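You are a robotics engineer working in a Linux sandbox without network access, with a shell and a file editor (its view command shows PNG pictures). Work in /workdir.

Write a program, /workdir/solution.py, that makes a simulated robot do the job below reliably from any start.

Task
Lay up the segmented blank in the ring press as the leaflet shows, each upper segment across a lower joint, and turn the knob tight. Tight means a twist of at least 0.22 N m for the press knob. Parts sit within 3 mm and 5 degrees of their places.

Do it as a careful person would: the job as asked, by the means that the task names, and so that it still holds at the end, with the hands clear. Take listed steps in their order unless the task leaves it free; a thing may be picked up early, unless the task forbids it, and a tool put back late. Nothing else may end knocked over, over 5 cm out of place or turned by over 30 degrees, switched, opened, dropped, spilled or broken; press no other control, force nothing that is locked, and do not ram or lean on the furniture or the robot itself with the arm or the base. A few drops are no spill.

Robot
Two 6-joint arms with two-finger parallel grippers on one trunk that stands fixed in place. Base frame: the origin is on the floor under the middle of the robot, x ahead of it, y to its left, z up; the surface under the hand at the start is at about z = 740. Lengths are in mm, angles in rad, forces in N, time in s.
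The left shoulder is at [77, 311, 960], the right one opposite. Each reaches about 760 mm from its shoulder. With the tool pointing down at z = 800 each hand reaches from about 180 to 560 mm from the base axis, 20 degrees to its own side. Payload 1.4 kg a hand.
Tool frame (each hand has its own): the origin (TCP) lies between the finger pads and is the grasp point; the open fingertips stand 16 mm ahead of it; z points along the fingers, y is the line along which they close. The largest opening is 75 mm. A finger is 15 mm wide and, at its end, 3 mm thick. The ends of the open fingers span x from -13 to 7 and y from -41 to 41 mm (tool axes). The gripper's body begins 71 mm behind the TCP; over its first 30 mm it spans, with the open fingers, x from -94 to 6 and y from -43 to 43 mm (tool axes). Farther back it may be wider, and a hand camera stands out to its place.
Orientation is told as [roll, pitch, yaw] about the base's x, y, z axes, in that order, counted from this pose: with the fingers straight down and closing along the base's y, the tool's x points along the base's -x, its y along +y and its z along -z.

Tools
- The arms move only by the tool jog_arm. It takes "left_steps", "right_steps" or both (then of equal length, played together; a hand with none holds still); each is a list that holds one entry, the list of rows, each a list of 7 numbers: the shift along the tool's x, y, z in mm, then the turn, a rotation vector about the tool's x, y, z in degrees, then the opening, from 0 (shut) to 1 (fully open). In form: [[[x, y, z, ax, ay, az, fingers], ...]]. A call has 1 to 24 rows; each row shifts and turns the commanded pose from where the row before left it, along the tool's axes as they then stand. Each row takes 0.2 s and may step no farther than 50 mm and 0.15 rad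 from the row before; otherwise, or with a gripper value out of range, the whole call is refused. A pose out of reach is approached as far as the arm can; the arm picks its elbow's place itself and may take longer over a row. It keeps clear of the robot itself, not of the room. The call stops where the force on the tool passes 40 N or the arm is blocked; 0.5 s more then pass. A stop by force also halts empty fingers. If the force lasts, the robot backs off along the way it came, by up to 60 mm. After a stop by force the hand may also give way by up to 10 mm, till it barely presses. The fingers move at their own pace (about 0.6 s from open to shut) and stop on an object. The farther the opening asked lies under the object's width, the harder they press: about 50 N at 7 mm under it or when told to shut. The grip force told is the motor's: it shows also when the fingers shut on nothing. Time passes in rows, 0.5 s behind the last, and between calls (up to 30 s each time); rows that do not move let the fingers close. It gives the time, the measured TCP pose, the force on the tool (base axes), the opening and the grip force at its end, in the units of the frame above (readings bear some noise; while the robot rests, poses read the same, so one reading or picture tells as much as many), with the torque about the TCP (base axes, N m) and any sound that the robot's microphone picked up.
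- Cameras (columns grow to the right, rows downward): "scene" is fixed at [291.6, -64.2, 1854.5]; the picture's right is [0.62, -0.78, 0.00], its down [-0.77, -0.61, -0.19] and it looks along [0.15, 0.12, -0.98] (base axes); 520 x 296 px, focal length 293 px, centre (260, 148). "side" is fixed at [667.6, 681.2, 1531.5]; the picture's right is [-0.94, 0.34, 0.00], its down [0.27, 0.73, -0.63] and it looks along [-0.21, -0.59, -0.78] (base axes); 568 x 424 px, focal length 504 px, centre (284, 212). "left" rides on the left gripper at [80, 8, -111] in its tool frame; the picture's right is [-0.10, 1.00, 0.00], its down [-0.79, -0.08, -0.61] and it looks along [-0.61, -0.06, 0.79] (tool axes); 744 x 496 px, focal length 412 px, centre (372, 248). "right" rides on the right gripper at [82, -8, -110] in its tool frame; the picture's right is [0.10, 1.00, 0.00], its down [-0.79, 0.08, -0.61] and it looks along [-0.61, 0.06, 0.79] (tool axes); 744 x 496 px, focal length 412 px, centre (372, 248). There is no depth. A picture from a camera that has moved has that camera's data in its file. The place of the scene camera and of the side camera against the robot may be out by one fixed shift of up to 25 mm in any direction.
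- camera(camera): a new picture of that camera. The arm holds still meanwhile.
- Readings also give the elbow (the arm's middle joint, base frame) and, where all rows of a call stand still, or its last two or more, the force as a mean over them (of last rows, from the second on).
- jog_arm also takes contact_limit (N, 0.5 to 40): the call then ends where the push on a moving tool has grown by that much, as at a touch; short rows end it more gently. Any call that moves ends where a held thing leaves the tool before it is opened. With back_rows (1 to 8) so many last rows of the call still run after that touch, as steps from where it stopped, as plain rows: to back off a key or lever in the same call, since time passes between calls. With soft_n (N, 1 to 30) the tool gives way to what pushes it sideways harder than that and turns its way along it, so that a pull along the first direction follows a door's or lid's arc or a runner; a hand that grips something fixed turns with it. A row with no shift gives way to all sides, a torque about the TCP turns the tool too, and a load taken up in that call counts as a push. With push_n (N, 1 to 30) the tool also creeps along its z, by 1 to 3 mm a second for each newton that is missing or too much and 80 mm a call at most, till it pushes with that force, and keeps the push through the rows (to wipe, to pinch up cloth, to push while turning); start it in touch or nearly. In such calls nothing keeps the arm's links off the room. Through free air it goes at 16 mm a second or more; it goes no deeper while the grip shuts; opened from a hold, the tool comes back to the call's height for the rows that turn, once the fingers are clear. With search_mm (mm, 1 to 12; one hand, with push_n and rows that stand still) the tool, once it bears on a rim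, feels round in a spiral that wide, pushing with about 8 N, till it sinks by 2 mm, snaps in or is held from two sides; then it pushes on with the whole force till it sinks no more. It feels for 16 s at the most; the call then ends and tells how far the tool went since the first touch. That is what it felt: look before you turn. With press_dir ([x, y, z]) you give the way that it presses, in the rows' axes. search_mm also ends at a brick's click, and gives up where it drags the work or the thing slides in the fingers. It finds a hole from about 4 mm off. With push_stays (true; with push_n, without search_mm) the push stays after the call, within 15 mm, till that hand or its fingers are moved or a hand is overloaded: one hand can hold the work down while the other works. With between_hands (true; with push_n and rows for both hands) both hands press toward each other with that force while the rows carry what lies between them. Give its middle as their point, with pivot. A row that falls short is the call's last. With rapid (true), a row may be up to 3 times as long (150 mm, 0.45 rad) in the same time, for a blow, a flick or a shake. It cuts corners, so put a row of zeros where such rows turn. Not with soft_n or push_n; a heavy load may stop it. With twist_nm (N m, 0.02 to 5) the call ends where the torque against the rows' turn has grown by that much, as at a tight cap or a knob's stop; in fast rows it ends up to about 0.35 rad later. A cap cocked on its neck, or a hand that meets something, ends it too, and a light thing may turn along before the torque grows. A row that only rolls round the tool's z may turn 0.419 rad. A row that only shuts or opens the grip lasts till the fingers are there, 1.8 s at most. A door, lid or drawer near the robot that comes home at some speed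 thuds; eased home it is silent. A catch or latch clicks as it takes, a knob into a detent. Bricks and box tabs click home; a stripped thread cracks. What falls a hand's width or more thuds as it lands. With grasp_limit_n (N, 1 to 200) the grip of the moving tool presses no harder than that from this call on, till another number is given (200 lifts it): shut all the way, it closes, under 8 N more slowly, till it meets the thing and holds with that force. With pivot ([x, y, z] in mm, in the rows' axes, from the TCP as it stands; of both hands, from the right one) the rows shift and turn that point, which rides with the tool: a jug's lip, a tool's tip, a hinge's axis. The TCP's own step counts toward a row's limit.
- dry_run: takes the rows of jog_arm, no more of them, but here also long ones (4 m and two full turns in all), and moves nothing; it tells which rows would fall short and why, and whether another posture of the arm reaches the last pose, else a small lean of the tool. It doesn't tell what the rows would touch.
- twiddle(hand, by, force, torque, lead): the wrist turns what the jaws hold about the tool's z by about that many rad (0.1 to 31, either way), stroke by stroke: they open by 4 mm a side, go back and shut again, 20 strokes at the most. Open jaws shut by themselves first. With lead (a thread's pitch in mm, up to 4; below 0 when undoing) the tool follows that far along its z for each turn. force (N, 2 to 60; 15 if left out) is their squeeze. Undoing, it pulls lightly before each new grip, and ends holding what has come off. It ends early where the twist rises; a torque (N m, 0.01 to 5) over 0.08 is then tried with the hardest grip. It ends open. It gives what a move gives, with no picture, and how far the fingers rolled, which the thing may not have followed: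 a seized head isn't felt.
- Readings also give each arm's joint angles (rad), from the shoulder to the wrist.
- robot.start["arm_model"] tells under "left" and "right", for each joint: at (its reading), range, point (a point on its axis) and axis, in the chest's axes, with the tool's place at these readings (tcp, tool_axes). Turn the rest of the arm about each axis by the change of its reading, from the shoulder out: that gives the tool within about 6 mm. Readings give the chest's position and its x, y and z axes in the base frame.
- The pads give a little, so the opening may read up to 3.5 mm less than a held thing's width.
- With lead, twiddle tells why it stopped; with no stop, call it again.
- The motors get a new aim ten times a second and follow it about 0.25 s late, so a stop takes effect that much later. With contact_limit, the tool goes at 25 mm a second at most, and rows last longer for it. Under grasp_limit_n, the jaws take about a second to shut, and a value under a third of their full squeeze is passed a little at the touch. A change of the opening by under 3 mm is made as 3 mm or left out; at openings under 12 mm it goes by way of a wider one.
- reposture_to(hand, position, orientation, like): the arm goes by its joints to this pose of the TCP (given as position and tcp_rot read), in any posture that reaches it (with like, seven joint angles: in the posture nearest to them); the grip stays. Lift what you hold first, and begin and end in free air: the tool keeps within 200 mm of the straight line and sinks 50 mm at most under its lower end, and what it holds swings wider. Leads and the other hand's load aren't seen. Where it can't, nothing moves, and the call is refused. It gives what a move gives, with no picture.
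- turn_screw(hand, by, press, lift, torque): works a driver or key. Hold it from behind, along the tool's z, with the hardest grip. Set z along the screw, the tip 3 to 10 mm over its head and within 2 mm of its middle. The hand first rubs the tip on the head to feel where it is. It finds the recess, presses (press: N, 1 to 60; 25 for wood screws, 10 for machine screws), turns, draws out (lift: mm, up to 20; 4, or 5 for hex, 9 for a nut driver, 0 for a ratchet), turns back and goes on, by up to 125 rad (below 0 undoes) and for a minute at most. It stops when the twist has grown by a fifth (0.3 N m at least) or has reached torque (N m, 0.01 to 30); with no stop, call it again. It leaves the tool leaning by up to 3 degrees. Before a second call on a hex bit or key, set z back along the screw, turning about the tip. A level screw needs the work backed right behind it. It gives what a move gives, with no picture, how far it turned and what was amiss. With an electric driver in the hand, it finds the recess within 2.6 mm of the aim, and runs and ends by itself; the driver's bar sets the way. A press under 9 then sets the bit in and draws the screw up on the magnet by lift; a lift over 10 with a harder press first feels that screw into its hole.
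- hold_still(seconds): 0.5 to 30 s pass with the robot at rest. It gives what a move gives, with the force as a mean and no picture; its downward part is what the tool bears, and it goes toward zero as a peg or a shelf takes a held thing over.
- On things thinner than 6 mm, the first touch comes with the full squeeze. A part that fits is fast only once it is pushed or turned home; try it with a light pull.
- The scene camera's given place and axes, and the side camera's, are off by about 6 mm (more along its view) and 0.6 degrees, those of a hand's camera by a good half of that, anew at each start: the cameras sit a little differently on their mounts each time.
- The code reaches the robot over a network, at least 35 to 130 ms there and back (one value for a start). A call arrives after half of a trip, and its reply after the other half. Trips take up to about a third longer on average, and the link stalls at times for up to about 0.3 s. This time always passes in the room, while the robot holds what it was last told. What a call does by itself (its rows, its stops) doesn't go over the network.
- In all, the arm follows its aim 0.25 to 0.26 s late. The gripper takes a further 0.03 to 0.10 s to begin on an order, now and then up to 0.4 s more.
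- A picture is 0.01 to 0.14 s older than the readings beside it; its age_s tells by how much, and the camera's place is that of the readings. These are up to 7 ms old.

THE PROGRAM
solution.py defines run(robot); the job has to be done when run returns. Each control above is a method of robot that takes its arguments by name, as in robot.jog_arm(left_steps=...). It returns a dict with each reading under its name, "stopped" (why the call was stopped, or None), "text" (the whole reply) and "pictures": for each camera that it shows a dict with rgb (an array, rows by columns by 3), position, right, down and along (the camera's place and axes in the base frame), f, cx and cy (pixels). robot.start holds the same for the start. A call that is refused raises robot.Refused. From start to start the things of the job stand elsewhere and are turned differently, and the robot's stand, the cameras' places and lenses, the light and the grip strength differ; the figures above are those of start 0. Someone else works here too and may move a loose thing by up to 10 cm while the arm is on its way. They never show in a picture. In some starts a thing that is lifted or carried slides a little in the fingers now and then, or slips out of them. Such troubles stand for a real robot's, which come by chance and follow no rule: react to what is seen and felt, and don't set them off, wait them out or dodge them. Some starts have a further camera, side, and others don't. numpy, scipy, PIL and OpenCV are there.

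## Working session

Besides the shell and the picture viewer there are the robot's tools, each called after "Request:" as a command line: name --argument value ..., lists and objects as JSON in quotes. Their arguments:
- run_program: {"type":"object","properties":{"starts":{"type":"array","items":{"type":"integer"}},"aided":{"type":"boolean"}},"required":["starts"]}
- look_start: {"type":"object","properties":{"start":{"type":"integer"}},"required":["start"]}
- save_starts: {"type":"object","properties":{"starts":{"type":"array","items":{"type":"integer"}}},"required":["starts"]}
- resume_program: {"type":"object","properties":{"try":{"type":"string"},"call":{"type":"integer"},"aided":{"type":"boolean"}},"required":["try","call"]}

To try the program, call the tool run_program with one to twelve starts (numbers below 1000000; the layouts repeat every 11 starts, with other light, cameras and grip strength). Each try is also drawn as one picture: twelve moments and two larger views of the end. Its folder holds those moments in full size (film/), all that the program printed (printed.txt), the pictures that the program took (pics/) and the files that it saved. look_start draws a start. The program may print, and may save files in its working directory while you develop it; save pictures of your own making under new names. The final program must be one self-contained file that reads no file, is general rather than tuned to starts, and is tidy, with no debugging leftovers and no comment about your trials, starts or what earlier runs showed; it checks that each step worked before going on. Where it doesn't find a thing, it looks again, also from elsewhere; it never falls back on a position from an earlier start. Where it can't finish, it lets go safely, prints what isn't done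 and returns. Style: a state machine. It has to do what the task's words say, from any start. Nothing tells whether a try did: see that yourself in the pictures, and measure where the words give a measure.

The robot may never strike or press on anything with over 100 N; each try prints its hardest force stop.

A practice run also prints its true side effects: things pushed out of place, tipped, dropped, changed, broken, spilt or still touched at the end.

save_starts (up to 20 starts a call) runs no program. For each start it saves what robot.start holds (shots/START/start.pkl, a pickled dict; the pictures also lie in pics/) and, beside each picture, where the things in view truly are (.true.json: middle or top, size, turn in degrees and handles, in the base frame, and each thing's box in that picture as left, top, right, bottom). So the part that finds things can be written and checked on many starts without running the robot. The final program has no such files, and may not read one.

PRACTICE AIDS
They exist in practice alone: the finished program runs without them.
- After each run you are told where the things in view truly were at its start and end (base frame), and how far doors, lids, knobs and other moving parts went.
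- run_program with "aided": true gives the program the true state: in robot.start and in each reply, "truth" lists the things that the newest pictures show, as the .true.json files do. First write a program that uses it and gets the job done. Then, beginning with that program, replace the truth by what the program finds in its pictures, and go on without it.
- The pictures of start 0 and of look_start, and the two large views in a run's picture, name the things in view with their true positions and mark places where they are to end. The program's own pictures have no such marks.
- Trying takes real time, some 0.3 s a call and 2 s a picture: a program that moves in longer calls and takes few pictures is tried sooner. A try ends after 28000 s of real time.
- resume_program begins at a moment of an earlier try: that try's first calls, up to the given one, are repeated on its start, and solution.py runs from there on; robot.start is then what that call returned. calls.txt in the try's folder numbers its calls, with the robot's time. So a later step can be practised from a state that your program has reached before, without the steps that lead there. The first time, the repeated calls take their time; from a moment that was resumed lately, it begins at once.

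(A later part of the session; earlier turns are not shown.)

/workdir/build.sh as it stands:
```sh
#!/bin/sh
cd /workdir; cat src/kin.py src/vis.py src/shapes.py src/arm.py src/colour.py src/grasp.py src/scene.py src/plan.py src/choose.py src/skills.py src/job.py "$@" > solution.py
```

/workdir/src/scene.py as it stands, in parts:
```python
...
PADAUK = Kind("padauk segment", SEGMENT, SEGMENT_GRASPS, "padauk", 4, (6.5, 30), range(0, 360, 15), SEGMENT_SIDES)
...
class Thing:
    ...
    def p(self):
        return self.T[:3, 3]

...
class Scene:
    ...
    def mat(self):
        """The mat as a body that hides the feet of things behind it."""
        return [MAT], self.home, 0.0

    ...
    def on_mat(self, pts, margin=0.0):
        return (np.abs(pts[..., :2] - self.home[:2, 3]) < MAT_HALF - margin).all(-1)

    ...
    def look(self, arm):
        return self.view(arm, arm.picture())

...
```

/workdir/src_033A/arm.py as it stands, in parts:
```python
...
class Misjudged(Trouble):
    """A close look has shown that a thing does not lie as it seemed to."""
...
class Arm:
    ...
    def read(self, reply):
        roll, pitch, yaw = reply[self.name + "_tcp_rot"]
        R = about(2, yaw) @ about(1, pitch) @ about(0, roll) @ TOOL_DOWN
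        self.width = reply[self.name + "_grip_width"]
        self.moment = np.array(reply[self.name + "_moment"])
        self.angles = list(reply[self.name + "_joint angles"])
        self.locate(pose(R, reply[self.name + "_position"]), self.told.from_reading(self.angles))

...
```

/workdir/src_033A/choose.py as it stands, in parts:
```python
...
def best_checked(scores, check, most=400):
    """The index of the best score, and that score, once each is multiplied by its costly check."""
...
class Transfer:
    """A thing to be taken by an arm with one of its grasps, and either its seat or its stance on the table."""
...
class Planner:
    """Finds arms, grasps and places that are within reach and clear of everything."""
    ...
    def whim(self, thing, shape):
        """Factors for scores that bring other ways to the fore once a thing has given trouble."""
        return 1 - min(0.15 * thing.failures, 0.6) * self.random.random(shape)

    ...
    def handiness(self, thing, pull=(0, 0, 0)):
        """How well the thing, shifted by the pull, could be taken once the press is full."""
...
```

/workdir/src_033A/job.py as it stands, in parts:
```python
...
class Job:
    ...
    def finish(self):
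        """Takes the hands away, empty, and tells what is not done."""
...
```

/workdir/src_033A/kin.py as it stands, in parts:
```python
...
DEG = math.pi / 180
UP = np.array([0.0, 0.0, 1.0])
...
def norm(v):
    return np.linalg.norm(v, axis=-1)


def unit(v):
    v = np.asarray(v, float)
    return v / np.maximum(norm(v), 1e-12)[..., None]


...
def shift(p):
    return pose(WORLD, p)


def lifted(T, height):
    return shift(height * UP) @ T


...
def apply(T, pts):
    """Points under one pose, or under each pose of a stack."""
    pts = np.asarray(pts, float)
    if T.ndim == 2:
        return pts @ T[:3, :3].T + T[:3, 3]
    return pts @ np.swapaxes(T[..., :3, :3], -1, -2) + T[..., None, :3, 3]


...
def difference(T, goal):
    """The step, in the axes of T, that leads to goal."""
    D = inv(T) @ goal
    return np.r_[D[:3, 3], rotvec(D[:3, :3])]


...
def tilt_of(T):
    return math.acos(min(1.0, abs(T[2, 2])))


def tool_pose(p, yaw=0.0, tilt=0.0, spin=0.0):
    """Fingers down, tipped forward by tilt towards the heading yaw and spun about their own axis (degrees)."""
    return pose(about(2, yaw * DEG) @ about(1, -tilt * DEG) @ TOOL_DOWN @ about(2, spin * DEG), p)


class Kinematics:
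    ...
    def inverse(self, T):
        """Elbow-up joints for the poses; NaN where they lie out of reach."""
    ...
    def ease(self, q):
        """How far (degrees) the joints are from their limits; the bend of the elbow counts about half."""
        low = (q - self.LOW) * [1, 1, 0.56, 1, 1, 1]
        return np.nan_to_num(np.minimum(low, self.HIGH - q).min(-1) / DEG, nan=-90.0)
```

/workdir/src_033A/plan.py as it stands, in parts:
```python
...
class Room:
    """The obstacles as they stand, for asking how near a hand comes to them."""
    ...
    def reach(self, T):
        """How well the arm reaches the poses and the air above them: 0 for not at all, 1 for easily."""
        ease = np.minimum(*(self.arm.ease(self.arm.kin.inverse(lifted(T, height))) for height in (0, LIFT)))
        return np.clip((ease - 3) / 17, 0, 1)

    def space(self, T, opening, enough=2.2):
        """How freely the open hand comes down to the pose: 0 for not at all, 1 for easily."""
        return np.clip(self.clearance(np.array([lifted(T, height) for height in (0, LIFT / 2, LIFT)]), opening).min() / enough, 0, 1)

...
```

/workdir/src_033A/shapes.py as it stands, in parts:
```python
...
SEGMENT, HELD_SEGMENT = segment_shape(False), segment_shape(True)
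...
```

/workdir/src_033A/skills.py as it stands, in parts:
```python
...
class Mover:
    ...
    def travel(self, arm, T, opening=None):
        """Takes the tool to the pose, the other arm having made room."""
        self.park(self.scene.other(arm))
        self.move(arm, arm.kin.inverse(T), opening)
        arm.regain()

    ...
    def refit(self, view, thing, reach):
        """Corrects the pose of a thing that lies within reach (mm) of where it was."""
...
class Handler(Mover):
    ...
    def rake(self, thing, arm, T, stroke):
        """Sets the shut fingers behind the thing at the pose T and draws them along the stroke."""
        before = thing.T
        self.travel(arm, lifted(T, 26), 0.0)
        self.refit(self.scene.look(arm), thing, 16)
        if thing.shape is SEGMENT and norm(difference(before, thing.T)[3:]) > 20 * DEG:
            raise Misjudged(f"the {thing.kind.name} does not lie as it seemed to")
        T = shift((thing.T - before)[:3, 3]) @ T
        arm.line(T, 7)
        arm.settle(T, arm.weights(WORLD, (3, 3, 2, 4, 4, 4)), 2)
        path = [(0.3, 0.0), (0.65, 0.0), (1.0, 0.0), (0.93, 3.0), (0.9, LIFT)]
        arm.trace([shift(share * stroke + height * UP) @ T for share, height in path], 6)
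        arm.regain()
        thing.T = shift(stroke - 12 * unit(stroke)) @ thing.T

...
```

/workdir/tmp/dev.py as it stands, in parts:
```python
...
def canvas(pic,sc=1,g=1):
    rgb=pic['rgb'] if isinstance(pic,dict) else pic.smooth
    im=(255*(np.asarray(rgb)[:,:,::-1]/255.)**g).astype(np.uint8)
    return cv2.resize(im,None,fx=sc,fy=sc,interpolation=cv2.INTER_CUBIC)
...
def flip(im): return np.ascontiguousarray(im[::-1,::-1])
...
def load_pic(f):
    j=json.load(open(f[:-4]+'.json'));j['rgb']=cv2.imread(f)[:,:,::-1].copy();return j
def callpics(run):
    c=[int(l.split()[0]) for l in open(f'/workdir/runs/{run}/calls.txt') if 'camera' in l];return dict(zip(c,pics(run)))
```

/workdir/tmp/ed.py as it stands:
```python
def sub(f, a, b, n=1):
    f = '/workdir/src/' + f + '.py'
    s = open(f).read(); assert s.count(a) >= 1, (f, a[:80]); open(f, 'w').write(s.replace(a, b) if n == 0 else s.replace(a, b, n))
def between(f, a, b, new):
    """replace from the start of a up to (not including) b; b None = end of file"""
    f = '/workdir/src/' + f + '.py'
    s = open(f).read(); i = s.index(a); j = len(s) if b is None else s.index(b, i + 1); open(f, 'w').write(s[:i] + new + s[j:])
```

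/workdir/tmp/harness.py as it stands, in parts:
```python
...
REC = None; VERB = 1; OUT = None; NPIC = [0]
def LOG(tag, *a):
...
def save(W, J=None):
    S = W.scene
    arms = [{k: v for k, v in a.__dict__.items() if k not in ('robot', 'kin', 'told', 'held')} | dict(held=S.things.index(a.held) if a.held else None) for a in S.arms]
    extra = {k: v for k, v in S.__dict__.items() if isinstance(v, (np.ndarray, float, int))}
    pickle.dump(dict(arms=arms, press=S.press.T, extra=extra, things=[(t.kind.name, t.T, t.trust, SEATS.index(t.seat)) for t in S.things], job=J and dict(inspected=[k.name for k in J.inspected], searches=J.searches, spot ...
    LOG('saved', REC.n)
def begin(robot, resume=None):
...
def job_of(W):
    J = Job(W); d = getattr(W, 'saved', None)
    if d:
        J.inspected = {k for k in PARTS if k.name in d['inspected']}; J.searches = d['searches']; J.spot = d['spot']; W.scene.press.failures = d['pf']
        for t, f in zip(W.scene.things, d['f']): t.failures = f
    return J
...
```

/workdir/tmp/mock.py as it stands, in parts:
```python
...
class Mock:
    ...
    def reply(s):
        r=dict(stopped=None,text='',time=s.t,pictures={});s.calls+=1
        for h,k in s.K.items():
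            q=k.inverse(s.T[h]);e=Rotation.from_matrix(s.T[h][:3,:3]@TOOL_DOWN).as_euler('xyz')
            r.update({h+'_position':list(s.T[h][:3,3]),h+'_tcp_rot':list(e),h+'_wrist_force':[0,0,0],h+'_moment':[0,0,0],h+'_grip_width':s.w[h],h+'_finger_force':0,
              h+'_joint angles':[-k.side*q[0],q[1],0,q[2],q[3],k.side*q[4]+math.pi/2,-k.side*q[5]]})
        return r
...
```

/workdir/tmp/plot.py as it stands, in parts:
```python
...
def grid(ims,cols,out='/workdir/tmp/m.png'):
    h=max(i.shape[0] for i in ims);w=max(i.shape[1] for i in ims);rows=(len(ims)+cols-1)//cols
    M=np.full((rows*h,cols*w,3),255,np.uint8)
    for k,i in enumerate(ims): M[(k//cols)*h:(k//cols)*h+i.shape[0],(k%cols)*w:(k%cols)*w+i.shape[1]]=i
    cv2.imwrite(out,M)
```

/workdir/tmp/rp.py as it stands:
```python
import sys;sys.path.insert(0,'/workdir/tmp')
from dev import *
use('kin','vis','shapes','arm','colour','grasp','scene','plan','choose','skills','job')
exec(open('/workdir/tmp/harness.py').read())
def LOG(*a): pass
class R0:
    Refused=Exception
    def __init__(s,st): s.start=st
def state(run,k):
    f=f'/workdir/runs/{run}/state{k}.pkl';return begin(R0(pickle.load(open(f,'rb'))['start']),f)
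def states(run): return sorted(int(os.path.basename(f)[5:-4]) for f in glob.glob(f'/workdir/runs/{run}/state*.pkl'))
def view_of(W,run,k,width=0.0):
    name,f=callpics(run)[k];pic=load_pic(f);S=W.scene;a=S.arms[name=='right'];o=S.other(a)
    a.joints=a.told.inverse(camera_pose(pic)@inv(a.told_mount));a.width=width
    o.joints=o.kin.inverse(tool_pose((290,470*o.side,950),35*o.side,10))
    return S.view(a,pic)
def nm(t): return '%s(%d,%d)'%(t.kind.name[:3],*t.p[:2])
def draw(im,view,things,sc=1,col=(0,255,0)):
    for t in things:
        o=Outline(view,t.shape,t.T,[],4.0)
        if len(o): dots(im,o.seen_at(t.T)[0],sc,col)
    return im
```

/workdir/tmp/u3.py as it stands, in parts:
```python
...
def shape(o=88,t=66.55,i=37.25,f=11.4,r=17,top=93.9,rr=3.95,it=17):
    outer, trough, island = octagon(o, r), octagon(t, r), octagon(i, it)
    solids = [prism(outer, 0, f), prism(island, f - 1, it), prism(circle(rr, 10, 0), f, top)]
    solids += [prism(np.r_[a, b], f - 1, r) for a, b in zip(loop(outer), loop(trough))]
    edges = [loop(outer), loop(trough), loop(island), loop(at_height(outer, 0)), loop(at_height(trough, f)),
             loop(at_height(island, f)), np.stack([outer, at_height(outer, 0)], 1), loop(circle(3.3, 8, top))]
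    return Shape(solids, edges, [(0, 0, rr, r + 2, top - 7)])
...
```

```bash
cd /workdir/tmp && python3 - <<'E'
from ed import *
between('choose','    def rake(self, thing):',None,'''    def rake(self, thing):
        """An arm, a pose of its shut fingers behind the thing's top and their stroke from there; or None.

        Where the fingers cannot get clear behind the thing, they may come to lie on its far edge.
        """
        scene, dots = self.scene, apply(thing.T, thing.shape.dots)
        top = dots[dots[:, 2] > dots[:, 2].max() - 12]
        level, middle = top[:, 2].max(), apply(thing.T, thing.shape.middle * UP)
        manners = np.array(list(itertools.product((0, -20, 20, -40, 40), (0, 20, 35, 45, 52, 58, 63, 67),
                                                  (0, -45, 45, -90, 90, -105, 105))))
        depths, backs = np.where(manners[:, 1] > 65, 6.0, 11.0), np.array([-3, 4, 9, 15, 22])
        pulls, gains = self.pulls(thing)
        best = (0.0,)
        for arm in self.arms:
            line = math.degrees(math.atan2(*(middle - arm.kin.base)[1::-1]))
            hands = np.array([tool_pose((0, 0, 0), line + turn, tilt, spin) for turn, tilt, spin in manners])
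            lowest = apply(hands, [(x, y, 16) for x in (-6.5, 6.5) for y in (-3, 3)])[..., 2].min(1)
            touch = apply(hands, [(0, 0, 16)])[:, 0]
            touch = touch - hands[:, :3, 2] * np.maximum((touch[:, 2] - lowest - 7) / hands[:, 2, 2], 0)[:, None]
            hands = shift(np.c_[middle[:2] - touch[:, :2], level - depths - lowest]) @ hands
            with_it, without = Room(scene, arm), Room(scene, arm, [thing])

            def check(back, n):
                start, end = starts[back, n], ends[n]
                free = min(without.space(T, 0.0, 4.0) for T in (start, end, (start + end) / 2))
                lies_on = hands[n, :3, 2] @ way < -0.6 and with_it.space(lifted(start, depths[n]), 0.0) > 0
                return free and min(free, max(with_it.space(start, 0.0, 4.0), 0.6 * lies_on))

            for pull, gain in sorted(zip(pulls, gains), key=lambda entry: -entry[1]):
                if gain < max(best[0], 0.01):
                    break
                way = unit(pull)
                behind = ((middle - top) @ way).max()
                starts = shift(-np.outer(behind + 3 + backs, way))[:, None] @ hands
                ends = shift(pull - (behind + 5) * way) @ hands
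                scores = np.minimum(with_it.reach(starts), without.reach(ends)) * (1 - manners[:, 1] / 250) * gain
                scores *= (1 - np.abs(backs[:, None] - 4) / 100) * (0.5 + depths / 22) * self.whim(thing, scores.shape)
                index, score = best_checked(np.where(scores > best[0], scores, 0.0), check, 250)
                if score > best[0]:
                    best = (score, arm, starts[index], (ends[index[1]] - starts[index])[:3, 3])
        return best[1:] or None
''')
E
cat > z1.py <<'E'
from rp import *
for run,k in (('033_start41',103),('033_start52',145),('033_start52',191),('033_start41',748),('033_start41',759)):
    ks=states(run);k=min(ks,key=lambda x:abs(x-k))
    W=state(run,k);S=W.scene;P=Planner(S)
    t=max([t for t in S.things if t.kind is PADAUK],key=lambda t:t.p[0]);t0=time.time()
    r=P.rake(t)
    print(run,k,t.p,r and (apply(r[1],(0,0,16)).round(),r[2].round(),round(tilt_of(r[1])/DEG),(r[0].kin.inverse(r[1])/DEG).round(),round(float(Room(S,r[0]).reach(r[1])),2),round(float(Room(S,r[0],[t]).space(r[1],0.,4.)),2)),round(time.time()-t0,1))
E
python3 z1.py 2>&1 | sed 's/np.int64//g; s/np.float64//g; s/array//g' | cut -c1-330
```

```text
033_start41 103 [743.1 -95.2 754. ] (([762., -96., 760.]), ([-45.,   0.,   0.]), 63, ([ 17.,  83.,  48., -12., -18., 100.]), 0.72, 0.81) 0.9
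033_start52 145 [ 737.8 -110.5  754.1] (([ 760., -105.,  760.]), ([-65., -27.,   0.]), 58, ([ 17.,  82.,  45.,  -3., -18., 102.]), 0.62, 1.0) 1.2
033_start52 191 [ 746.7 -100.4  754. ] (([ 766., -101.,  760.]), ([-45.,   0.,   0.]), 63, ([ 17.,  83.,  47., -12., -18., 100.]), 0.72, 0.51) 0.9
033_start41 748 [ 745.8 -100.7  753.6] (([ 764., -101.,  760.]), ([-45.,   0.,   0.]), 58, ([ 17.,  84.,  42.,  -2., -17., 101.]), 0.58, 1.0) 1.3
033_start41 759 [746.6 -98.6 753.4] (([765., -99., 760.]), ([-45.,   0.,   0.]), 58, ([ 17.,  84.,  40.,  -1., -17., 101.]), 0.52, 1.0) 1.3
```

```bash
cd /workdir/tmp && python3 - <<'E'
from ed import *
sub('skills','''        if thing.shape is SEGMENT and norm(difference(before, thing.T)[3:]) > 20 * DEG:
            raise Misjudged(f"the {thing.kind.name} does not lie as it seemed to")
        T = shift((thing.T - before)[:3, 3]) @ T
        arm.line(T, 7)
''','''        T, turn = shift((thing.T - before)[:3, 3]) @ T, norm(difference(before, thing.T)[3:])
        if thing.shape is SEGMENT and turn > 20 * DEG or arm.ease(arm.kin.inverse(T)) < 2:
            raise Misjudged(f"the {thing.kind.name} does not lie as it seemed to")
        arm.line(T, 7)
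''')
sub('skills','''        path = [(0.3, 0.0), (0.65, 0.0)''','''        LOG("RAKING", (arm.T - T)[:3, 3])
        self.scene.look(arm)  # dev
        path = [(0.3, 0.0), (0.65, 0.0)''')
E
cd /workdir; echo "RESUME='/workdir/runs/033_start41/state103.pkl'; LIMIT=[300,8]" > tmp/res.py; ./build.sh tmp/harness.py tmp/res.py
```

```text
(no output)
```

Request:
resume_program --try "033_start41" --call 103

```text
start 41: the program ran to its end; ended at 642 s after 205 calls; force stops 0; side effects: none; picture: runs/034_start41/film.png
truly, at the start (base frame, mm): ring press middle [570.0, -50.0, 796.0], turned -90.0 degrees; walnut segment middle [434.0, -9.0, 760.0], turned -101.0 degrees; walnut segment middle [339.0, 91.0, 751.0], turned 126.0 degrees; walnut segment middle [348.0, 303.0, 751.0], turned 25.0 degrees; walnut segment middle [459.0, 374.0, 754.0], turned -4.0 degrees; walnut segment middle [525.0, -205.0, 760.0], turned -90.0 degrees; walnut segment middle [393.0, -122.0, 751.0], turned 110.0 degrees; walnut segment middle [294.0, -342.0, 751.0], turned 107.0 degrees; walnut segment middle [464.0, -441.0, 760.0], turned 102.0 degrees; maple segment middle [698.0, 91.0, 760.0], turned -76.0 degrees; maple segment middle [578.0, 111.0, 760.0], turned 39.0 degrees; maple segment middle [557.0, 204.0, 760.0], turned -18.0 degrees; maple segment middle [621.0, 323.0, 760.0], turned 140.0 degrees; padauk segment middle [740.0, -106.0, 754.0], turned -91.0 degrees; padauk segment middle [689.0, -217.0, 760.0], turned 80.0 degrees; padauk segment middle [525.0, -290.0, 760.0], turned -90.0 degrees
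truly, at the end (base frame, mm): ring press middle [492.0, -73.0, 796.0], turned -89.0 degrees; walnut segment middle [336.0, -10.0, 751.0], turned -104.0 degrees; walnut segment middle [339.0, 91.0, 751.0], turned 126.0 degrees; walnut segment middle [348.0, 303.0, 751.0], turned 25.0 degrees; walnut segment middle [475.0, 192.0, 760.0], turned 33.0 degrees; walnut segment middle [525.0, -205.0, 760.0], turned -90.0 degrees; walnut segment middle [336.0, -109.0, 751.0], turned 135.0 degrees; walnut segment middle [294.0, -342.0, 751.0], turned 107.0 degrees; walnut segment middle [464.0, -441.0, 760.0], turned 101.0 degrees; maple segment middle [494.0, 105.0, 760.0], turned -31.0 degrees; maple segment middle [578.0, 111.0, 760.0], turned 39.0 degrees; maple segment middle [557.0, 204.0, 760.0], turned -18.0 degrees; maple segment middle [621.0, 323.0, 760.0], turned 140.0 degrees; padauk segment middle [736.0, -129.0, 754.0], turned -90.0 degrees; padauk segment middle [593.0, -207.0, 760.0], turned 60.0 degrees; padauk segment middle [525.0, -290.0, 760.0], turned -90.0 degrees
dev limit
Not done: the work took too many steps. Not laid: walnut segment, walnut segment, walnut segment, walnut segment, walnut segment, walnut segment, walnut segment, walnut segment, maple segment, maple segment, maple segment, maple segment, padauk segment, padauk segment, padauk segment, padauk segment, plate, knob. The knob is not known to be tight.
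```

```bash
cd /workdir; grep -v -E "state |saved|press q|held q" runs/034_start41/log.txt | cut -c1-130 | head -90
```

```text
[103 203s] RAKE pad [743. -95. 754.] 88 right [-45.   0.] 63
[107 211s] afresh 0.68 0.69
[107 211s] refit q0.68 s0.75 d[-6.   1.8 -6.2  0.1  0.5  0.6]
[110 218s] RAKING [-0.2  1.3  5. ]
[117 234s]   NOW (array([-1.7, -9.5, -0.5]), 88)
[117 234s] pick map [702.  98. 760.] left 29 None
[121 246s] refit q0.81 s1.00 d[-3.4  1.5 -1.3  0.8  0.9  1.4]
[123 248s] refit q0.78 s1.00 d[-0.2 -0.3  0.1 -0.1 -0.   0.1]
[127 254s] at grasp [ 2.3 -0.6  1.5 -0.3 -0.3  0.2]
[128 255s] width 49.00
[137 268s] refit q0.90 s1.00 d[-0.6 -1.  -0.2  0.8  0.1 -0.1]
[137 268s] STAGED map [499. 109. 760.]
[137 268s] pick wal [462. 385. 754.] left 24 None
[140 274s] afresh 0.66 0.67
[140 274s] refit q0.66 s1.00 d[-5.9 -5.5 -0.3 -1.1  0.8 19.1]
[143 278s] at grasp [ 0.  -0.2 -0.5 -0.5  0.   0.4]
[144 280s] width 20.60
[151 291s] tipping -3.14 33.43
[157 302s] TIPPED (array([ 2.8,  3.7, -5.1]), 1)
[157 302s] STAGED wal [484. 194. 763.]
[157 302s] RAKE pla [ 726. -384.  748.] 0 right [-40. -40.] 58
[161 316s] refit q0.78 s0.99 d[-0.9 -2.2 -1.1 -0.5  0.5  0. ]
[162 318s] RAKING [-1.   1.9 -1.4]
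[168 329s]   NOW (array([-18. , -20.2,  -2.2]), 1)
[168 329s] pick pad [ 697. -213.  759.] right 48 None
[171 334s] refit q0.80 s1.00 d[ 0.1 -2.5  0.7 -0.2  0.3 -0.7]
[176 342s] at grasp [-0.7  0.2 -1.3  0.5  0.3 -0.2]
[177 344s] width 48.80
[186 355s] refit q0.86 s1.00 d[-0.8  0.4 -0.9 -0.4  1.1 -0.3]
[186 355s] STAGED pad [ 601. -202.  759.]
[186 355s] RAKE pad [ 741. -105.  753.] 88 right [-45.   0.] 58
[190 364s] afresh 0.67 0.53
[190 364s] refit q0.67 s0.57 d[ 0.8 -1.5 -2.8 -0.4  0.1 -3.6]
[193 370s] RAKING [ 1.1 -0.5  5.1]
[199 383s]   NOW (array([0.5, 0.1, 0.2]), 87)
[199 383s] RAKE pad [ 742. -105.  754.] 87 right [-27. -65.] 58
[202 391s] afresh 0.64 0.55
[202 391s] refit q0.64 s0.94 d[ 4.2  2.2 -3.8  1.9 -1.5 -0.7]
[205 398s] RAKING [ 2.7 -1.8  7.5]
[211 413s]   NOW (array([ -0.5, -11.7,  -0.5]), 87)
[211 413s] RAKE pad [ 741. -116.  753.] 87 right [-45.   0.] 58
[214 422s] refit q0.72 s0.53 d[ 1.3 -1.8 -2.5 -0.6  4.  -1.8]
[217 428s] RAKING [ 1.4 -1.5  4.5]
[223 442s]   NOW (array([1.3, 4.5, 0.7]), 88)
[223 442s] RAKE pad [ 743. -112.  754.] 88 right [-17. -42.] 63
[226 451s] afresh 0.66 0.66
[226 451s] refit q0.66 s0.91 d[-5.6 -1.1 -1.3  1.2 -1.2  1.9]
[229 457s] RAKING [1.2 0.7 4.4]
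[235 469s]   NOW (array([-1.8, -8.3, -0.6]), 88)
[235 469s] RAKE pad [ 741. -120.  753.] 88 right [-23.  10.] 63
[238 478s] afresh 0.64 0.55
[238 478s] refit q0.64 s0.55 d[-0.3  1.  -3.1 -0.4 -1.  -1.1]
[241 484s] RAKING [ 3.1 -0.7  5.3]
[246 495s]   NOW (array([3.9, 0.9, 0.2]), 87)
[246 495s] RAKE pad [ 745. -119.  753.] 87 right [-32. -32.] 63
[249 504s] afresh 0.66 0.62
[249 504s] refit q0.66 s0.95 d[ 0.2  2.8 -1.4  2.2 -0.2 -0.2]
[252 510s] RAKING [2.1 1.1 6.7]
[258 524s]   NOW (array([-4.8, -7.2,  0.7]), 88)
[258 524s] RAKE pad [ 740. -126.  754.] 88 right [-32. -32.] 63
[261 532s] refit q0.74 s0.67 d[ 2.4  2.6 -5.9 -0.6  0.3  1. ]
[264 539s] RAKING [1.7 0.1 4.6]
[270 552s]   NOW (array([ 0.6, -0.5, -0.5]), 88)
[270 552s] RAKE pad [ 741. -127.  754.] 88 right [-42.  17.] 63
[273 560s] refit q0.72 s0.66 d[ 0.3  2.5 -5.7 -1.4  0.6  0.3]
[276 566s] RAKING [ 2.4 -1.1  5.3]
[282 580s]   NOW (array([ 0.4,  2.4, -0.2]), 88)
[282 580s] RAKE pad [ 741. -125.  753.] 88 right [-25.   0.] 63
[285 589s] refit q0.73 s0.66 d[-0.5  2.2 -5.1 -0.3 -3.5 -0.8]
[288 595s] RAKING [2.  2.7 6.2]
[294 607s]   NOW (array([-0.6,  1. , -0.1]), 88)
[294 607s] RAKE pad [ 740. -124.  753.] 88 right [-45.   0.] 58
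[297 614s] afresh 0.62 0.55
[297 614s] refit q0.62 s0.60 d[-0.3  0.7 -3.8 -0.5  2.8 -0.2]
[300 620s] RAKING [ 2.5 -0.4  6.2]
[306 634s]   NOW (array([ 1.6, -0.1,  0.4]), 87)
```

```bash
cd /workdir/tmp && python3 - <<'E'
from rp import *
run='034_start41';ims=[];cp=callpics(run);print(sorted(cp)[:12]);print(open(f'../runs/{run}/calls.txt').read()[:1500])
for k in sorted(cp)[:3]+[k for k in sorted(cp) if k in (87,88,89,90,91,92,190,191,192,193,194)][:3]:
    im=cv2.resize(flip(canvas(load_pic(cp[k][1]),1,.8))[120:496,120:620],None,fx=1,fy=1,interpolation=cv2.INTER_AREA);cv2.putText(im,str(k),(4,16),0,.6,(0,255,255),2);ims.append(im)
grid(ims,3)
E
```

```text
[4, 6, 8, 10, 12, 14, 18, 20, 22, 24, 26, 28]
1 3.5 s jog_arm
2 6.0 s jog_arm
3 7.2 s jog_arm
4 7.2 s camera
5 9.7 s jog_arm
6 9.7 s camera
7 12.2 s jog_arm
8 12.2 s camera
9 15.4 s jog_arm
10 15.5 s camera
11 20.3 s jog_arm
12 20.4 s camera
13 24.9 s jog_arm
14 25.0 s camera
15 29.6 s jog_arm
16 33.4 s jog_arm
17 34.5 s jog_arm
18 34.6 s camera
19 37.3 s jog_arm
20 37.3 s camera
21 41.0 s jog_arm
22 41.1 s camera
23 46.1 s jog_arm
24 46.1 s camera
25 50.9 s jog_arm
26 50.9 s camera
27 53.8 s jog_arm
28 53.8 s camera
29 58.6 s jog_arm
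30 63.4 s jog_arm
31 63.5 s camera
32 67.1 s jog_arm
33 67.2 s camera
34 72.2 s jog_arm
35 72.2 s camera
36 76.7 s jog_arm
37 76.7 s camera
38 80.2 s jog_arm
39 80.3 s camera
40 84.3 s jog_arm
41 84.4 s camera
42 88.2 s jog_arm
43 88.2 s camera
44 93.1 s jog_arm
45 96.1 s jog_arm
46 96.2 s camera
47 101.5 s jog_arm
48 101.6 s camera
49 105.4 s jog_arm
50 105.5 s camera
51 110.2 s jog_arm
52 110.3 s camera
53 115.0 s jog_arm
54 115.0 s camera
55 118.7 s jog_arm
56 118.8 s camera
57 126.8 s jog_arm
58 127.6 s reposture_to
59 127.6 s camera
60 129.9 s jog_arm
61 131.5 s jog_arm
62 132.7 s jog_arm
63 134.6 s jog_arm
64 134.7 s camera
65 137.1 s jog_arm
66 137.9 s reposture_to
67 137.9 s camera
68 140.2 s jog_arm
69 141.4 s jog_arm
70 143.3 s jog_arm
71 143.4 s camera
72 148.2 s jog_arm
73 153.4 s jog_arm
74 154.1 s reposture_to
75 154.2 s camera
76 155.5 s jog_arm
77 157.6 s jog_arm
78 159.2 s jog_arm
79 160.3 s jog_arm
80 162.3 s jog_arm
81 162.3 s camera
82 164.8 s jog_arm
83 165.6 s repostur
```

View /workdir/tmp/m.png

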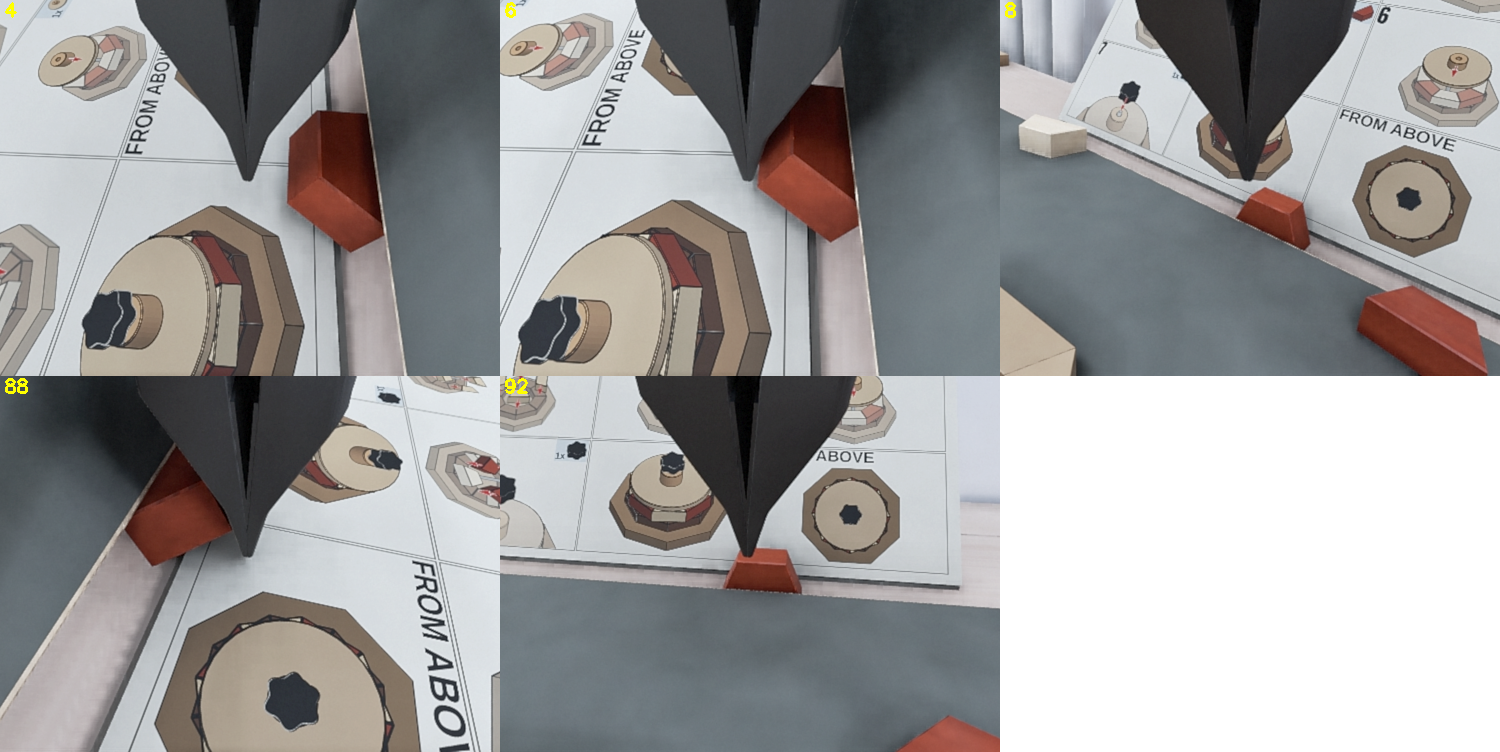

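```bash
cd /workdir/tmp && python3 - <<'E'
from ed import *
between('choose','    def rake(self, thing):',None,'''    def rake(self, thing):
        """An arm, a pose of its shut fingers behind the thing's top and their stroke from there; or None.

        Steep fingers may come to lie on the thing's far edge, and only they draw it up on to the mat.
        """
        scene, dots = self.scene, apply(thing.T, thing.shape.dots)
        top = dots[dots[:, 2] > dots[:, 2].max() - 12]
        level, middle = top[:, 2].max(), apply(thing.T, thing.shape.middle * UP)
        manners = np.array(list(itertools.product((0, -20, 20, -40, 40), (0, 20, 35, 42, 47, 52, 58, 63),
                                                  (0, -45, 45, -70, 70, -90, 90, -105, 105))))
        steep, backs = manners[:, 1] < 50, np.array([4, 9, 15, 22])
        pulls, gains = self.pulls(thing)
        best = (0.0,)
        for arm in self.arms:
            line = math.degrees(math.atan2(*(middle - arm.kin.base)[1::-1]))
            hands = np.array([tool_pose((0, 0, 0), line + turn, tilt, spin) for turn, tilt, spin in manners])
            lowest = apply(hands, [(x, y, 16) for x in (-6.5, 6.5) for y in (-3, 3)])[..., 2].min(1)
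            touch = apply(hands, [(0, 0, 16)])[:, 0]
            touch = touch - hands[:, :3, 2] * np.maximum((touch[:, 2] - lowest - 7) / hands[:, 2, 2], 0)[:, None]
            hands = shift(np.c_[middle[:2] - touch[:, :2], level - 11 - lowest]) @ hands
            with_it, without = Room(scene, arm), Room(scene, arm, [thing])

            def check(back, n):
                start, end = starts[back, n], ends[n]
                free = min(without.space(T, 0.0, 4.0) for T in (start, end, (start + end) / 2))
                lies_on = steep[n] and hands[n, :3, 2] @ way < -0.5 and with_it.space(lifted(start, 8), 0.0) > 0
                return free and min(free, max(with_it.space(start, 0.0, 4.0), 0.6 * lies_on))

            for pull, gain in sorted(zip(pulls, gains), key=lambda entry: -entry[1]):
                if gain < max(best[0], 0.01):
                    break
                way, climbs = unit(pull), not scene.on_mat(middle) and scene.on_mat(middle + pull, -4)
                behind = ((middle - top) @ way).max()
                starts = shift(-np.outer(behind + 3 + backs, way))[:, None] @ hands
                ends = shift(pull - (behind + 5) * way) @ hands
                scores = np.minimum(with_it.reach(starts), without.reach(ends)) * (1 - manners[:, 1] / 250) * gain
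                scores *= (1 - backs[:, None] / 100) * (steep | (not climbs)) * self.whim(thing, scores.shape)
                index, score = best_checked(np.where(scores > best[0], scores, 0.0), check, 250)
                if score > best[0]:
                    best = (score, arm, starts[index], (ends[index[1]] - starts[index])[:3, 3])
        return best[1:] or None
''')
E
cat > z1.py <<'E'
from rp import *
W=state('034_start41',186);S=W.scene;P=Planner(S)
t=max([t for t in S.things if t.kind is PADAUK],key=lambda t:t.p[0]);T0=t.T
print([nm(o) for o in S.things if o.p[0]>560 and o.p[1]<0])
for dx in (0,4):
  for dy in (0,-50,-100,-140,-180,-220):
    t.T=shift((dx,dy,0))@T0;t0=time.time()
    r=P.rake(t)
    print(t.p,r and (apply(r[1],(0,0,16)).round(),r[2].round(),round(tilt_of(r[1])/DEG),(r[0].kin.inverse(r[1])/DEG).round(),round(float(Room(S,r[0]).reach(r[1])),2),round(float(Room(S,r[0],[t]).space(r[1],0.,4.)),2)),round(time.time()-t0,1))
E
python3 z1.py 2>&1 | sed 's/np.int64//g; s/np.float64//g; s/array//g' | cut -c1-330
```

```text
['pad(601,-201)', 'pad(741,-104)', 'pla(708,-404)']
[ 741.4 -104.6  753.5] (([745., -64., 762.]), ([  0., -88.,   0.]), 63, ([ 18.,  80.,  50., -12.,  16., -78.]), 0.85, 1.0) 0.3
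[ 741.4 -154.6  753.5] (([ 746., -122.,  762.]), ([  0., -82.,   0.]), 63, ([ 19.,  78.,  55., -16.,  -7., -67.]), 1.0, 1.0) 0.3
[ 741.4 -204.6  753.5] (([ 763., -204.,  760.]), ([-77.,   0.,   0.]), 47, ([  12.,   82.,   38.,   13.,   -3., -102.]), 0.46, 1.0) 0.3
[ 741.4 -244.6  753.5] (([ 763., -244.,  760.]), ([-77.,   0.,   0.]), 47, ([  0.,  80.,  42.,  11.,   3., 102.]), 0.58, 1.0) 0.3
[ 741.4 -284.6  753.5] (([ 764., -283.,  759.]), ([-77.,   0.,   0.]), 47, ([   1.,   79.,   43.,   13.,   15., -104.]), 0.61, 1.0) 0.3
[ 741.4 -324.6  753.5] (([ 763., -325.,  760.]), ([-77.,   0.,   0.]), 47, ([   2.,   79.,   44.,   10.,   -3., -102.]), 0.64, 1.0) 0.3
[ 745.4 -104.6  753.5] (([749., -64., 762.]), ([  0., -88.,   0.]), 63, ([ 18.,  81.,  47., -11.,  16., -78.]), 0.76, 1.0) 0.3
[ 745.4 -154.6  753.5] (([ 750., -114.,  762.]), ([  0., -88.,   0.]), 63, ([ 14.,  77.,  57., -16.,  16., -78.]), 1.0, 1.0) 0.3
[ 745.4 -204.6  753.5] (([ 767., -204.,  760.]), ([-77.,   0.,   0.]), 47, ([  12.,   84.,   34.,   15.,   -3., -102.]), 0.31, 1.0) 0.2
[ 745.4 -244.6  753.5] (([ 767., -244.,  760.]), ([-77.,   0.,   0.]), 47, ([  0.,  82.,  38.,  13.,   3., 102.]), 0.46, 1.0) 0.3
[ 745.4 -284.6  753.5] (([ 767., -285.,  760.]), ([-77.,   0.,   0.]), 47, ([ -3.,  81.,  40.,  12.,   3., 102.]), 0.52, 1.0) 0.3
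[ 745.4 -324.6  753.5] (([ 767., -325.,  760.]), ([-77.,   0.,   0.]), 47, ([   2.,   81.,   40.,   12.,   -3., -102.]), 0.52, 1.0) 0.3
```

```bash
cd /workdir; cat > tmp/res.py <<'E'
RESUME='/workdir/runs/034_start41/state186.pkl'
def run(robot):
    W = begin(robot, RESUME); J = job_of(W); S = W.scene
    for n in range(6):
        far = [t for t in S.things if t.kind is PADAUK and t.p[0] > 660]
        if not far: break
        t = max(far, key=lambda t: t.p[0]); save(W, J)
        if t.upright and J.planner.handiness(t) > 0.3: break
        J.transfer = Transfer(t)
        try: J.rake()
        except Trouble as e: LOG('TROUBLE', e)
    save(W, J); J.finish()
E
./build.sh tmp/harness.py tmp/res.py
```

```text
(no output)
```

Request:
resume_program --try "034_start41" --call 186

```text
start 41: the program ran to its end; ended at 485 s after 59 calls; force stops 0; side effects: none; picture: runs/035_start41/film.png
truly, at the start (base frame, mm): ring press middle [570.0, -50.0, 796.0], turned -90.0 degrees; walnut segment middle [434.0, -9.0, 760.0], turned -101.0 degrees; walnut segment middle [339.0, 91.0, 751.0], turned 126.0 degrees; walnut segment middle [348.0, 303.0, 751.0], turned 25.0 degrees; walnut segment middle [459.0, 374.0, 754.0], turned -4.0 degrees; walnut segment middle [525.0, -205.0, 760.0], turned -90.0 degrees; walnut segment middle [393.0, -122.0, 751.0], turned 110.0 degrees; walnut segment middle [294.0, -342.0, 751.0], turned 107.0 degrees; walnut segment middle [464.0, -441.0, 760.0], turned 102.0 degrees; maple segment middle [698.0, 91.0, 760.0], turned -76.0 degrees; maple segment middle [578.0, 111.0, 760.0], turned 39.0 degrees; maple segment middle [557.0, 204.0, 760.0], turned -18.0 degrees; maple segment middle [621.0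, 323.0, 760.0], turned 140.0 degrees; padauk segment middle [740.0, -106.0, 754.0], turned -91.0 degrees; padauk segment middle [689.0, -217.0, 760.0], turned 80.0 degrees; padauk segment middle [525.0, -290.0, 760.0], turned -90.0 degrees
truly, at the end (base frame, mm): ring press middle [492.0, -73.0, 796.0], turned -89.0 degrees; walnut segment middle [336.0, -10.0, 751.0], turned -104.0 degrees; walnut segment middle [339.0, 91.0, 751.0], turned 126.0 degrees; walnut segment middle [348.0, 303.0, 751.0], turned 25.0 degrees; walnut segment middle [475.0, 192.0, 760.0], turned 33.0 degrees; walnut segment middle [525.0, -205.0, 760.0], turned -90.0 degrees; walnut segment middle [336.0, -109.0, 751.0], turned 135.0 degrees; walnut segment middle [294.0, -342.0, 751.0], turned 107.0 degrees; walnut segment middle [464.0, -441.0, 760.0], turned 101.0 degrees; maple segment middle [494.0, 105.0, 760.0], turned -31.0 degrees; maple segment middle [578.0, 111.0, 760.0], turned 39.0 degrees; maple segment middle [557.0, 204.0, 760.0], turned -18.0 degrees; maple segment middle [621.0, 323.0, 760.0], turned 140.0 degrees; padauk segment middle [736.0, -215.0, 754.0], turned -90.0 degrees; padauk segment middle [593.0, -207.0, 760.0], turned 60.0 degrees; padauk segment middle [525.0, -290.0, 760.0], turned -90.0 degrees
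[243 478s] TROUBLE the padauk segment does not lie as it seemed to
Not done: the work took too many steps. Not laid: walnut segment, walnut segment, walnut segment, walnut segment, walnut segment, walnut segment, walnut segment, walnut segment, maple segment, maple segment, maple segment, maple segment, padauk segment, padauk segment, padauk segment, padauk segment, plate, knob. The knob is not known to be tight.
```

```bash
cd /workdir; grep -v -E "state |saved|press q|held q" runs/035_start41/log.txt | cut -c1-130 | head -40; ls runs/035_start41/pics | grep png | tr '\n' ' '; cd tmp; cat > z3.py <<'E'
from rp import *
run=sys.argv[1];fs=sorted(glob.glob(f'../runs/{run}/pics/*.png'));ims=[]
for i in map(int,sys.argv[2].split(',')):
    im=cv2.imread(fs[i])[::-1,::-1][130:440,170:570].copy();cv2.putText(im,os.path.basename(fs[i]),(4,16),0,.6,(0,255,255),2);ims.append(im)
grid(ims,4)
E
python3 z3.py 035_start41 0,1,2,3,4,5,6,7,8,9,10,11
```

```text
[186 355s] RAKE pad [ 741. -105.  753.] 88 right [  0. -88.] 63
[190 362s] refit q0.72 s0.68 d[-0.2  0.4 -1.4  1.9 -1.   0.3]
[191 365s] RAKING [-1.6 -0.6 -1.8]
[197 376s]   NOW (array([  6.4, -51. ,  -0. ]), 87)
[197 376s] RAKE pad [ 748. -156.  753.] 87 right [-16. -40.] 63
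[200 384s] afresh 0.63 0.62
[200 384s] refit q0.63 s0.75 d[ 3.9  0.8 -2.7  0.3  1.2  0.9]
[202 388s] RAKING [-0.9 -0.8  0.2]
[208 399s]   NOW (array([-4. , -9.1, -0.1]), 88)
[208 399s] RAKE pad [ 744. -165.  753.] 88 right [  0. -82.] 58
[211 407s] refit q0.79 s0.59 d[-4.8 -0.7 -0.8  1.2  3.3  1.8]
[213 411s] RAKING [ 0.5  0.5 -0.2]
[219 423s]   NOW (array([  2.5, -30.4,  -0.2]), 88)
[219 423s] RAKE pad [ 746. -195.  753.] 88 right [-14. -34.] 63
[222 429s] afresh 0.69 0.68
[222 429s] refit q0.69 s0.72 d[ 3.8  2.1 -4.  -0.5 -0.4 -0.9]
[224 434s] RAKING [-0.4 -0.5  0.4]
[229 443s]   NOW (array([ -4.4, -16.7,  -0.1]), 88)
[229 443s] RAKE pad [ 742. -212.  753.] 88 right [-77.   0.] 47
[232 450s] afresh 0.65 0.58
[232 450s] refit q0.65 s0.63 d[-1.1 -4.6 -2.9  0.3  2.5 -2.1]
[233 453s] RAKING [-0.7 -0.5  1.9]
[240 470s]   NOW (array([-141. ,   10.1,    6. ]), 1) (array([-7. , -4.1,  7.8]), 22)
[240 470s] RAKE pad [ 735. -216.  761.] 22 right [-71. -29.] 47
[243 478s] afresh 0.15 0.62
[243 478s] refit q0.62 s0.72 d[-14.3   0.2  -3.2 -74.9 102.9 -65.7]
[243 478s] TROUBLE the padauk segment does not lie as it seemed to
221_right.png 226_right.png 228_right.png 233_right.png 237_right.png 240_right.png 245_right.png 249_right.png 252_right.png 257_right.png 261_right.png 264_right.png 268_right.png 271_right.png 274_right.png 280_right.png 284_right.png 
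```

View /workdir/tmp/m.png

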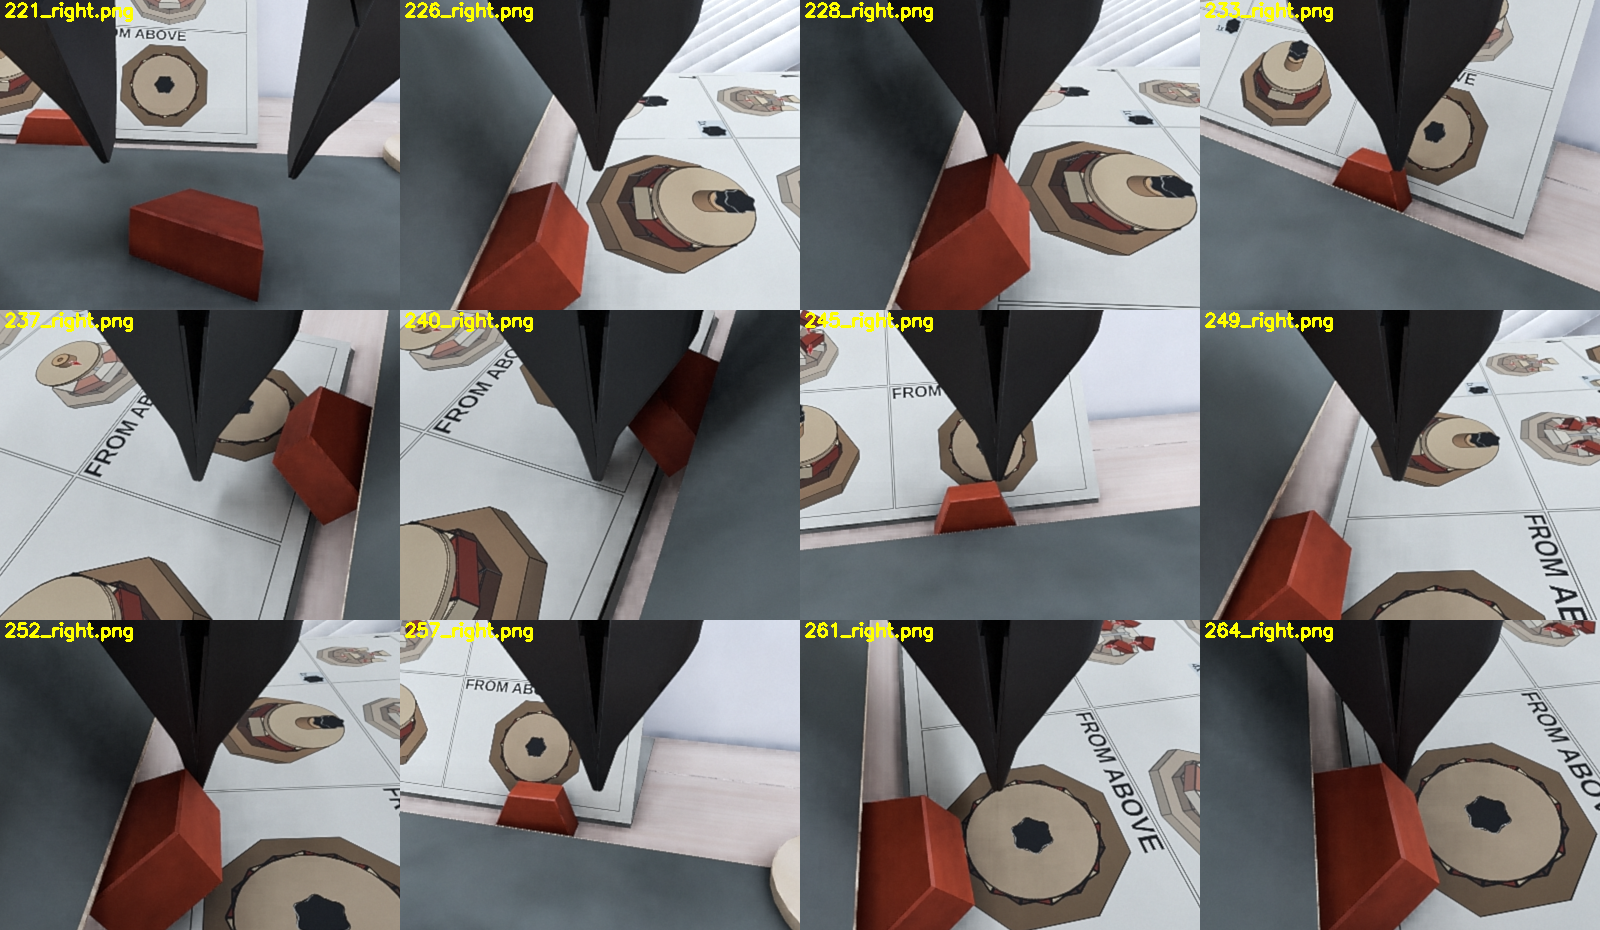

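```bash
cd /workdir/tmp; python3 z3.py 035_start41 12,13,14,15,16; grep -E "^(23[0-9]|24[0-3]) " ../runs/035_start41/calls.txt | tr '\n' ';'
```

```text
230 449.2 s jog_arm;231 450.0 s reposture_to;232 450.1 s camera;233 453.0 s jog_arm;234 453.1 s camera;235 458.5 s jog_arm;236 463.8 s jog_arm;237 465.4 s jog_arm;238 466.1 s reposture_to;239 470.3 s jog_arm;240 470.3 s camera;241 477.4 s jog_arm;242 478.1 s reposture_to;243 478.2 s camera;
```

View /workdir/tmp/m.png

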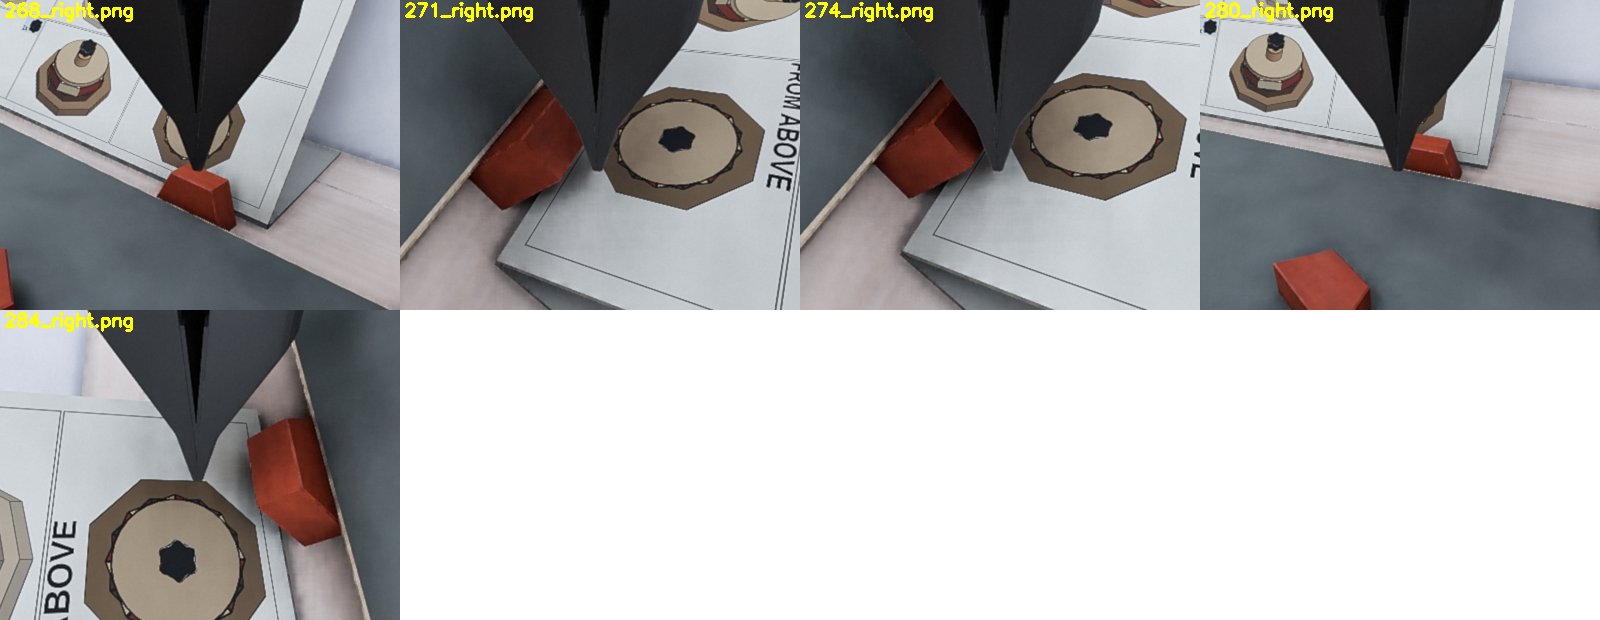

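```bash
cd /workdir; ls runs/035_start41/*.pkl | tr '\n' ' '; cat > tmp/res.py <<'E'
RESUME='/workdir/runs/035_start41/state229.pkl'
def run(robot):
    W = begin(robot, RESUME); J = job_of(W); S = W.scene
    t = max([t for t in S.things if t.kind is PADAUK], key=lambda t: t.p[0])
    arm, T, stroke = J.planner.rake(t); before = t.T
    W.travel(arm, lifted(T, 26), 0.0); W.refit(S.look(arm), t, 16)
    T = shift((t.T - before)[:3, 3]) @ T
    arm.line(T, 7); S.look(arm)
    for d in range(6, 60, 6):
        arm.line(shift((-d, 0, 0)) @ T, 4); S.look(arm)
        print(d, apply(arm.T, (0, 0, 16)), REC.reply['right_wrist_force'])
    arm.line(lifted(arm.T, 25)); S.look(arm)
E
./build.sh tmp/harness.py tmp/res.py
```

```text
runs/035_start41/state186.pkl runs/035_start41/state197.pkl runs/035_start41/state208.pkl runs/035_start41/state219.pkl runs/035_start41/state229.pkl runs/035_start41/state240.pkl runs/035_start41/state243.pkl 
```

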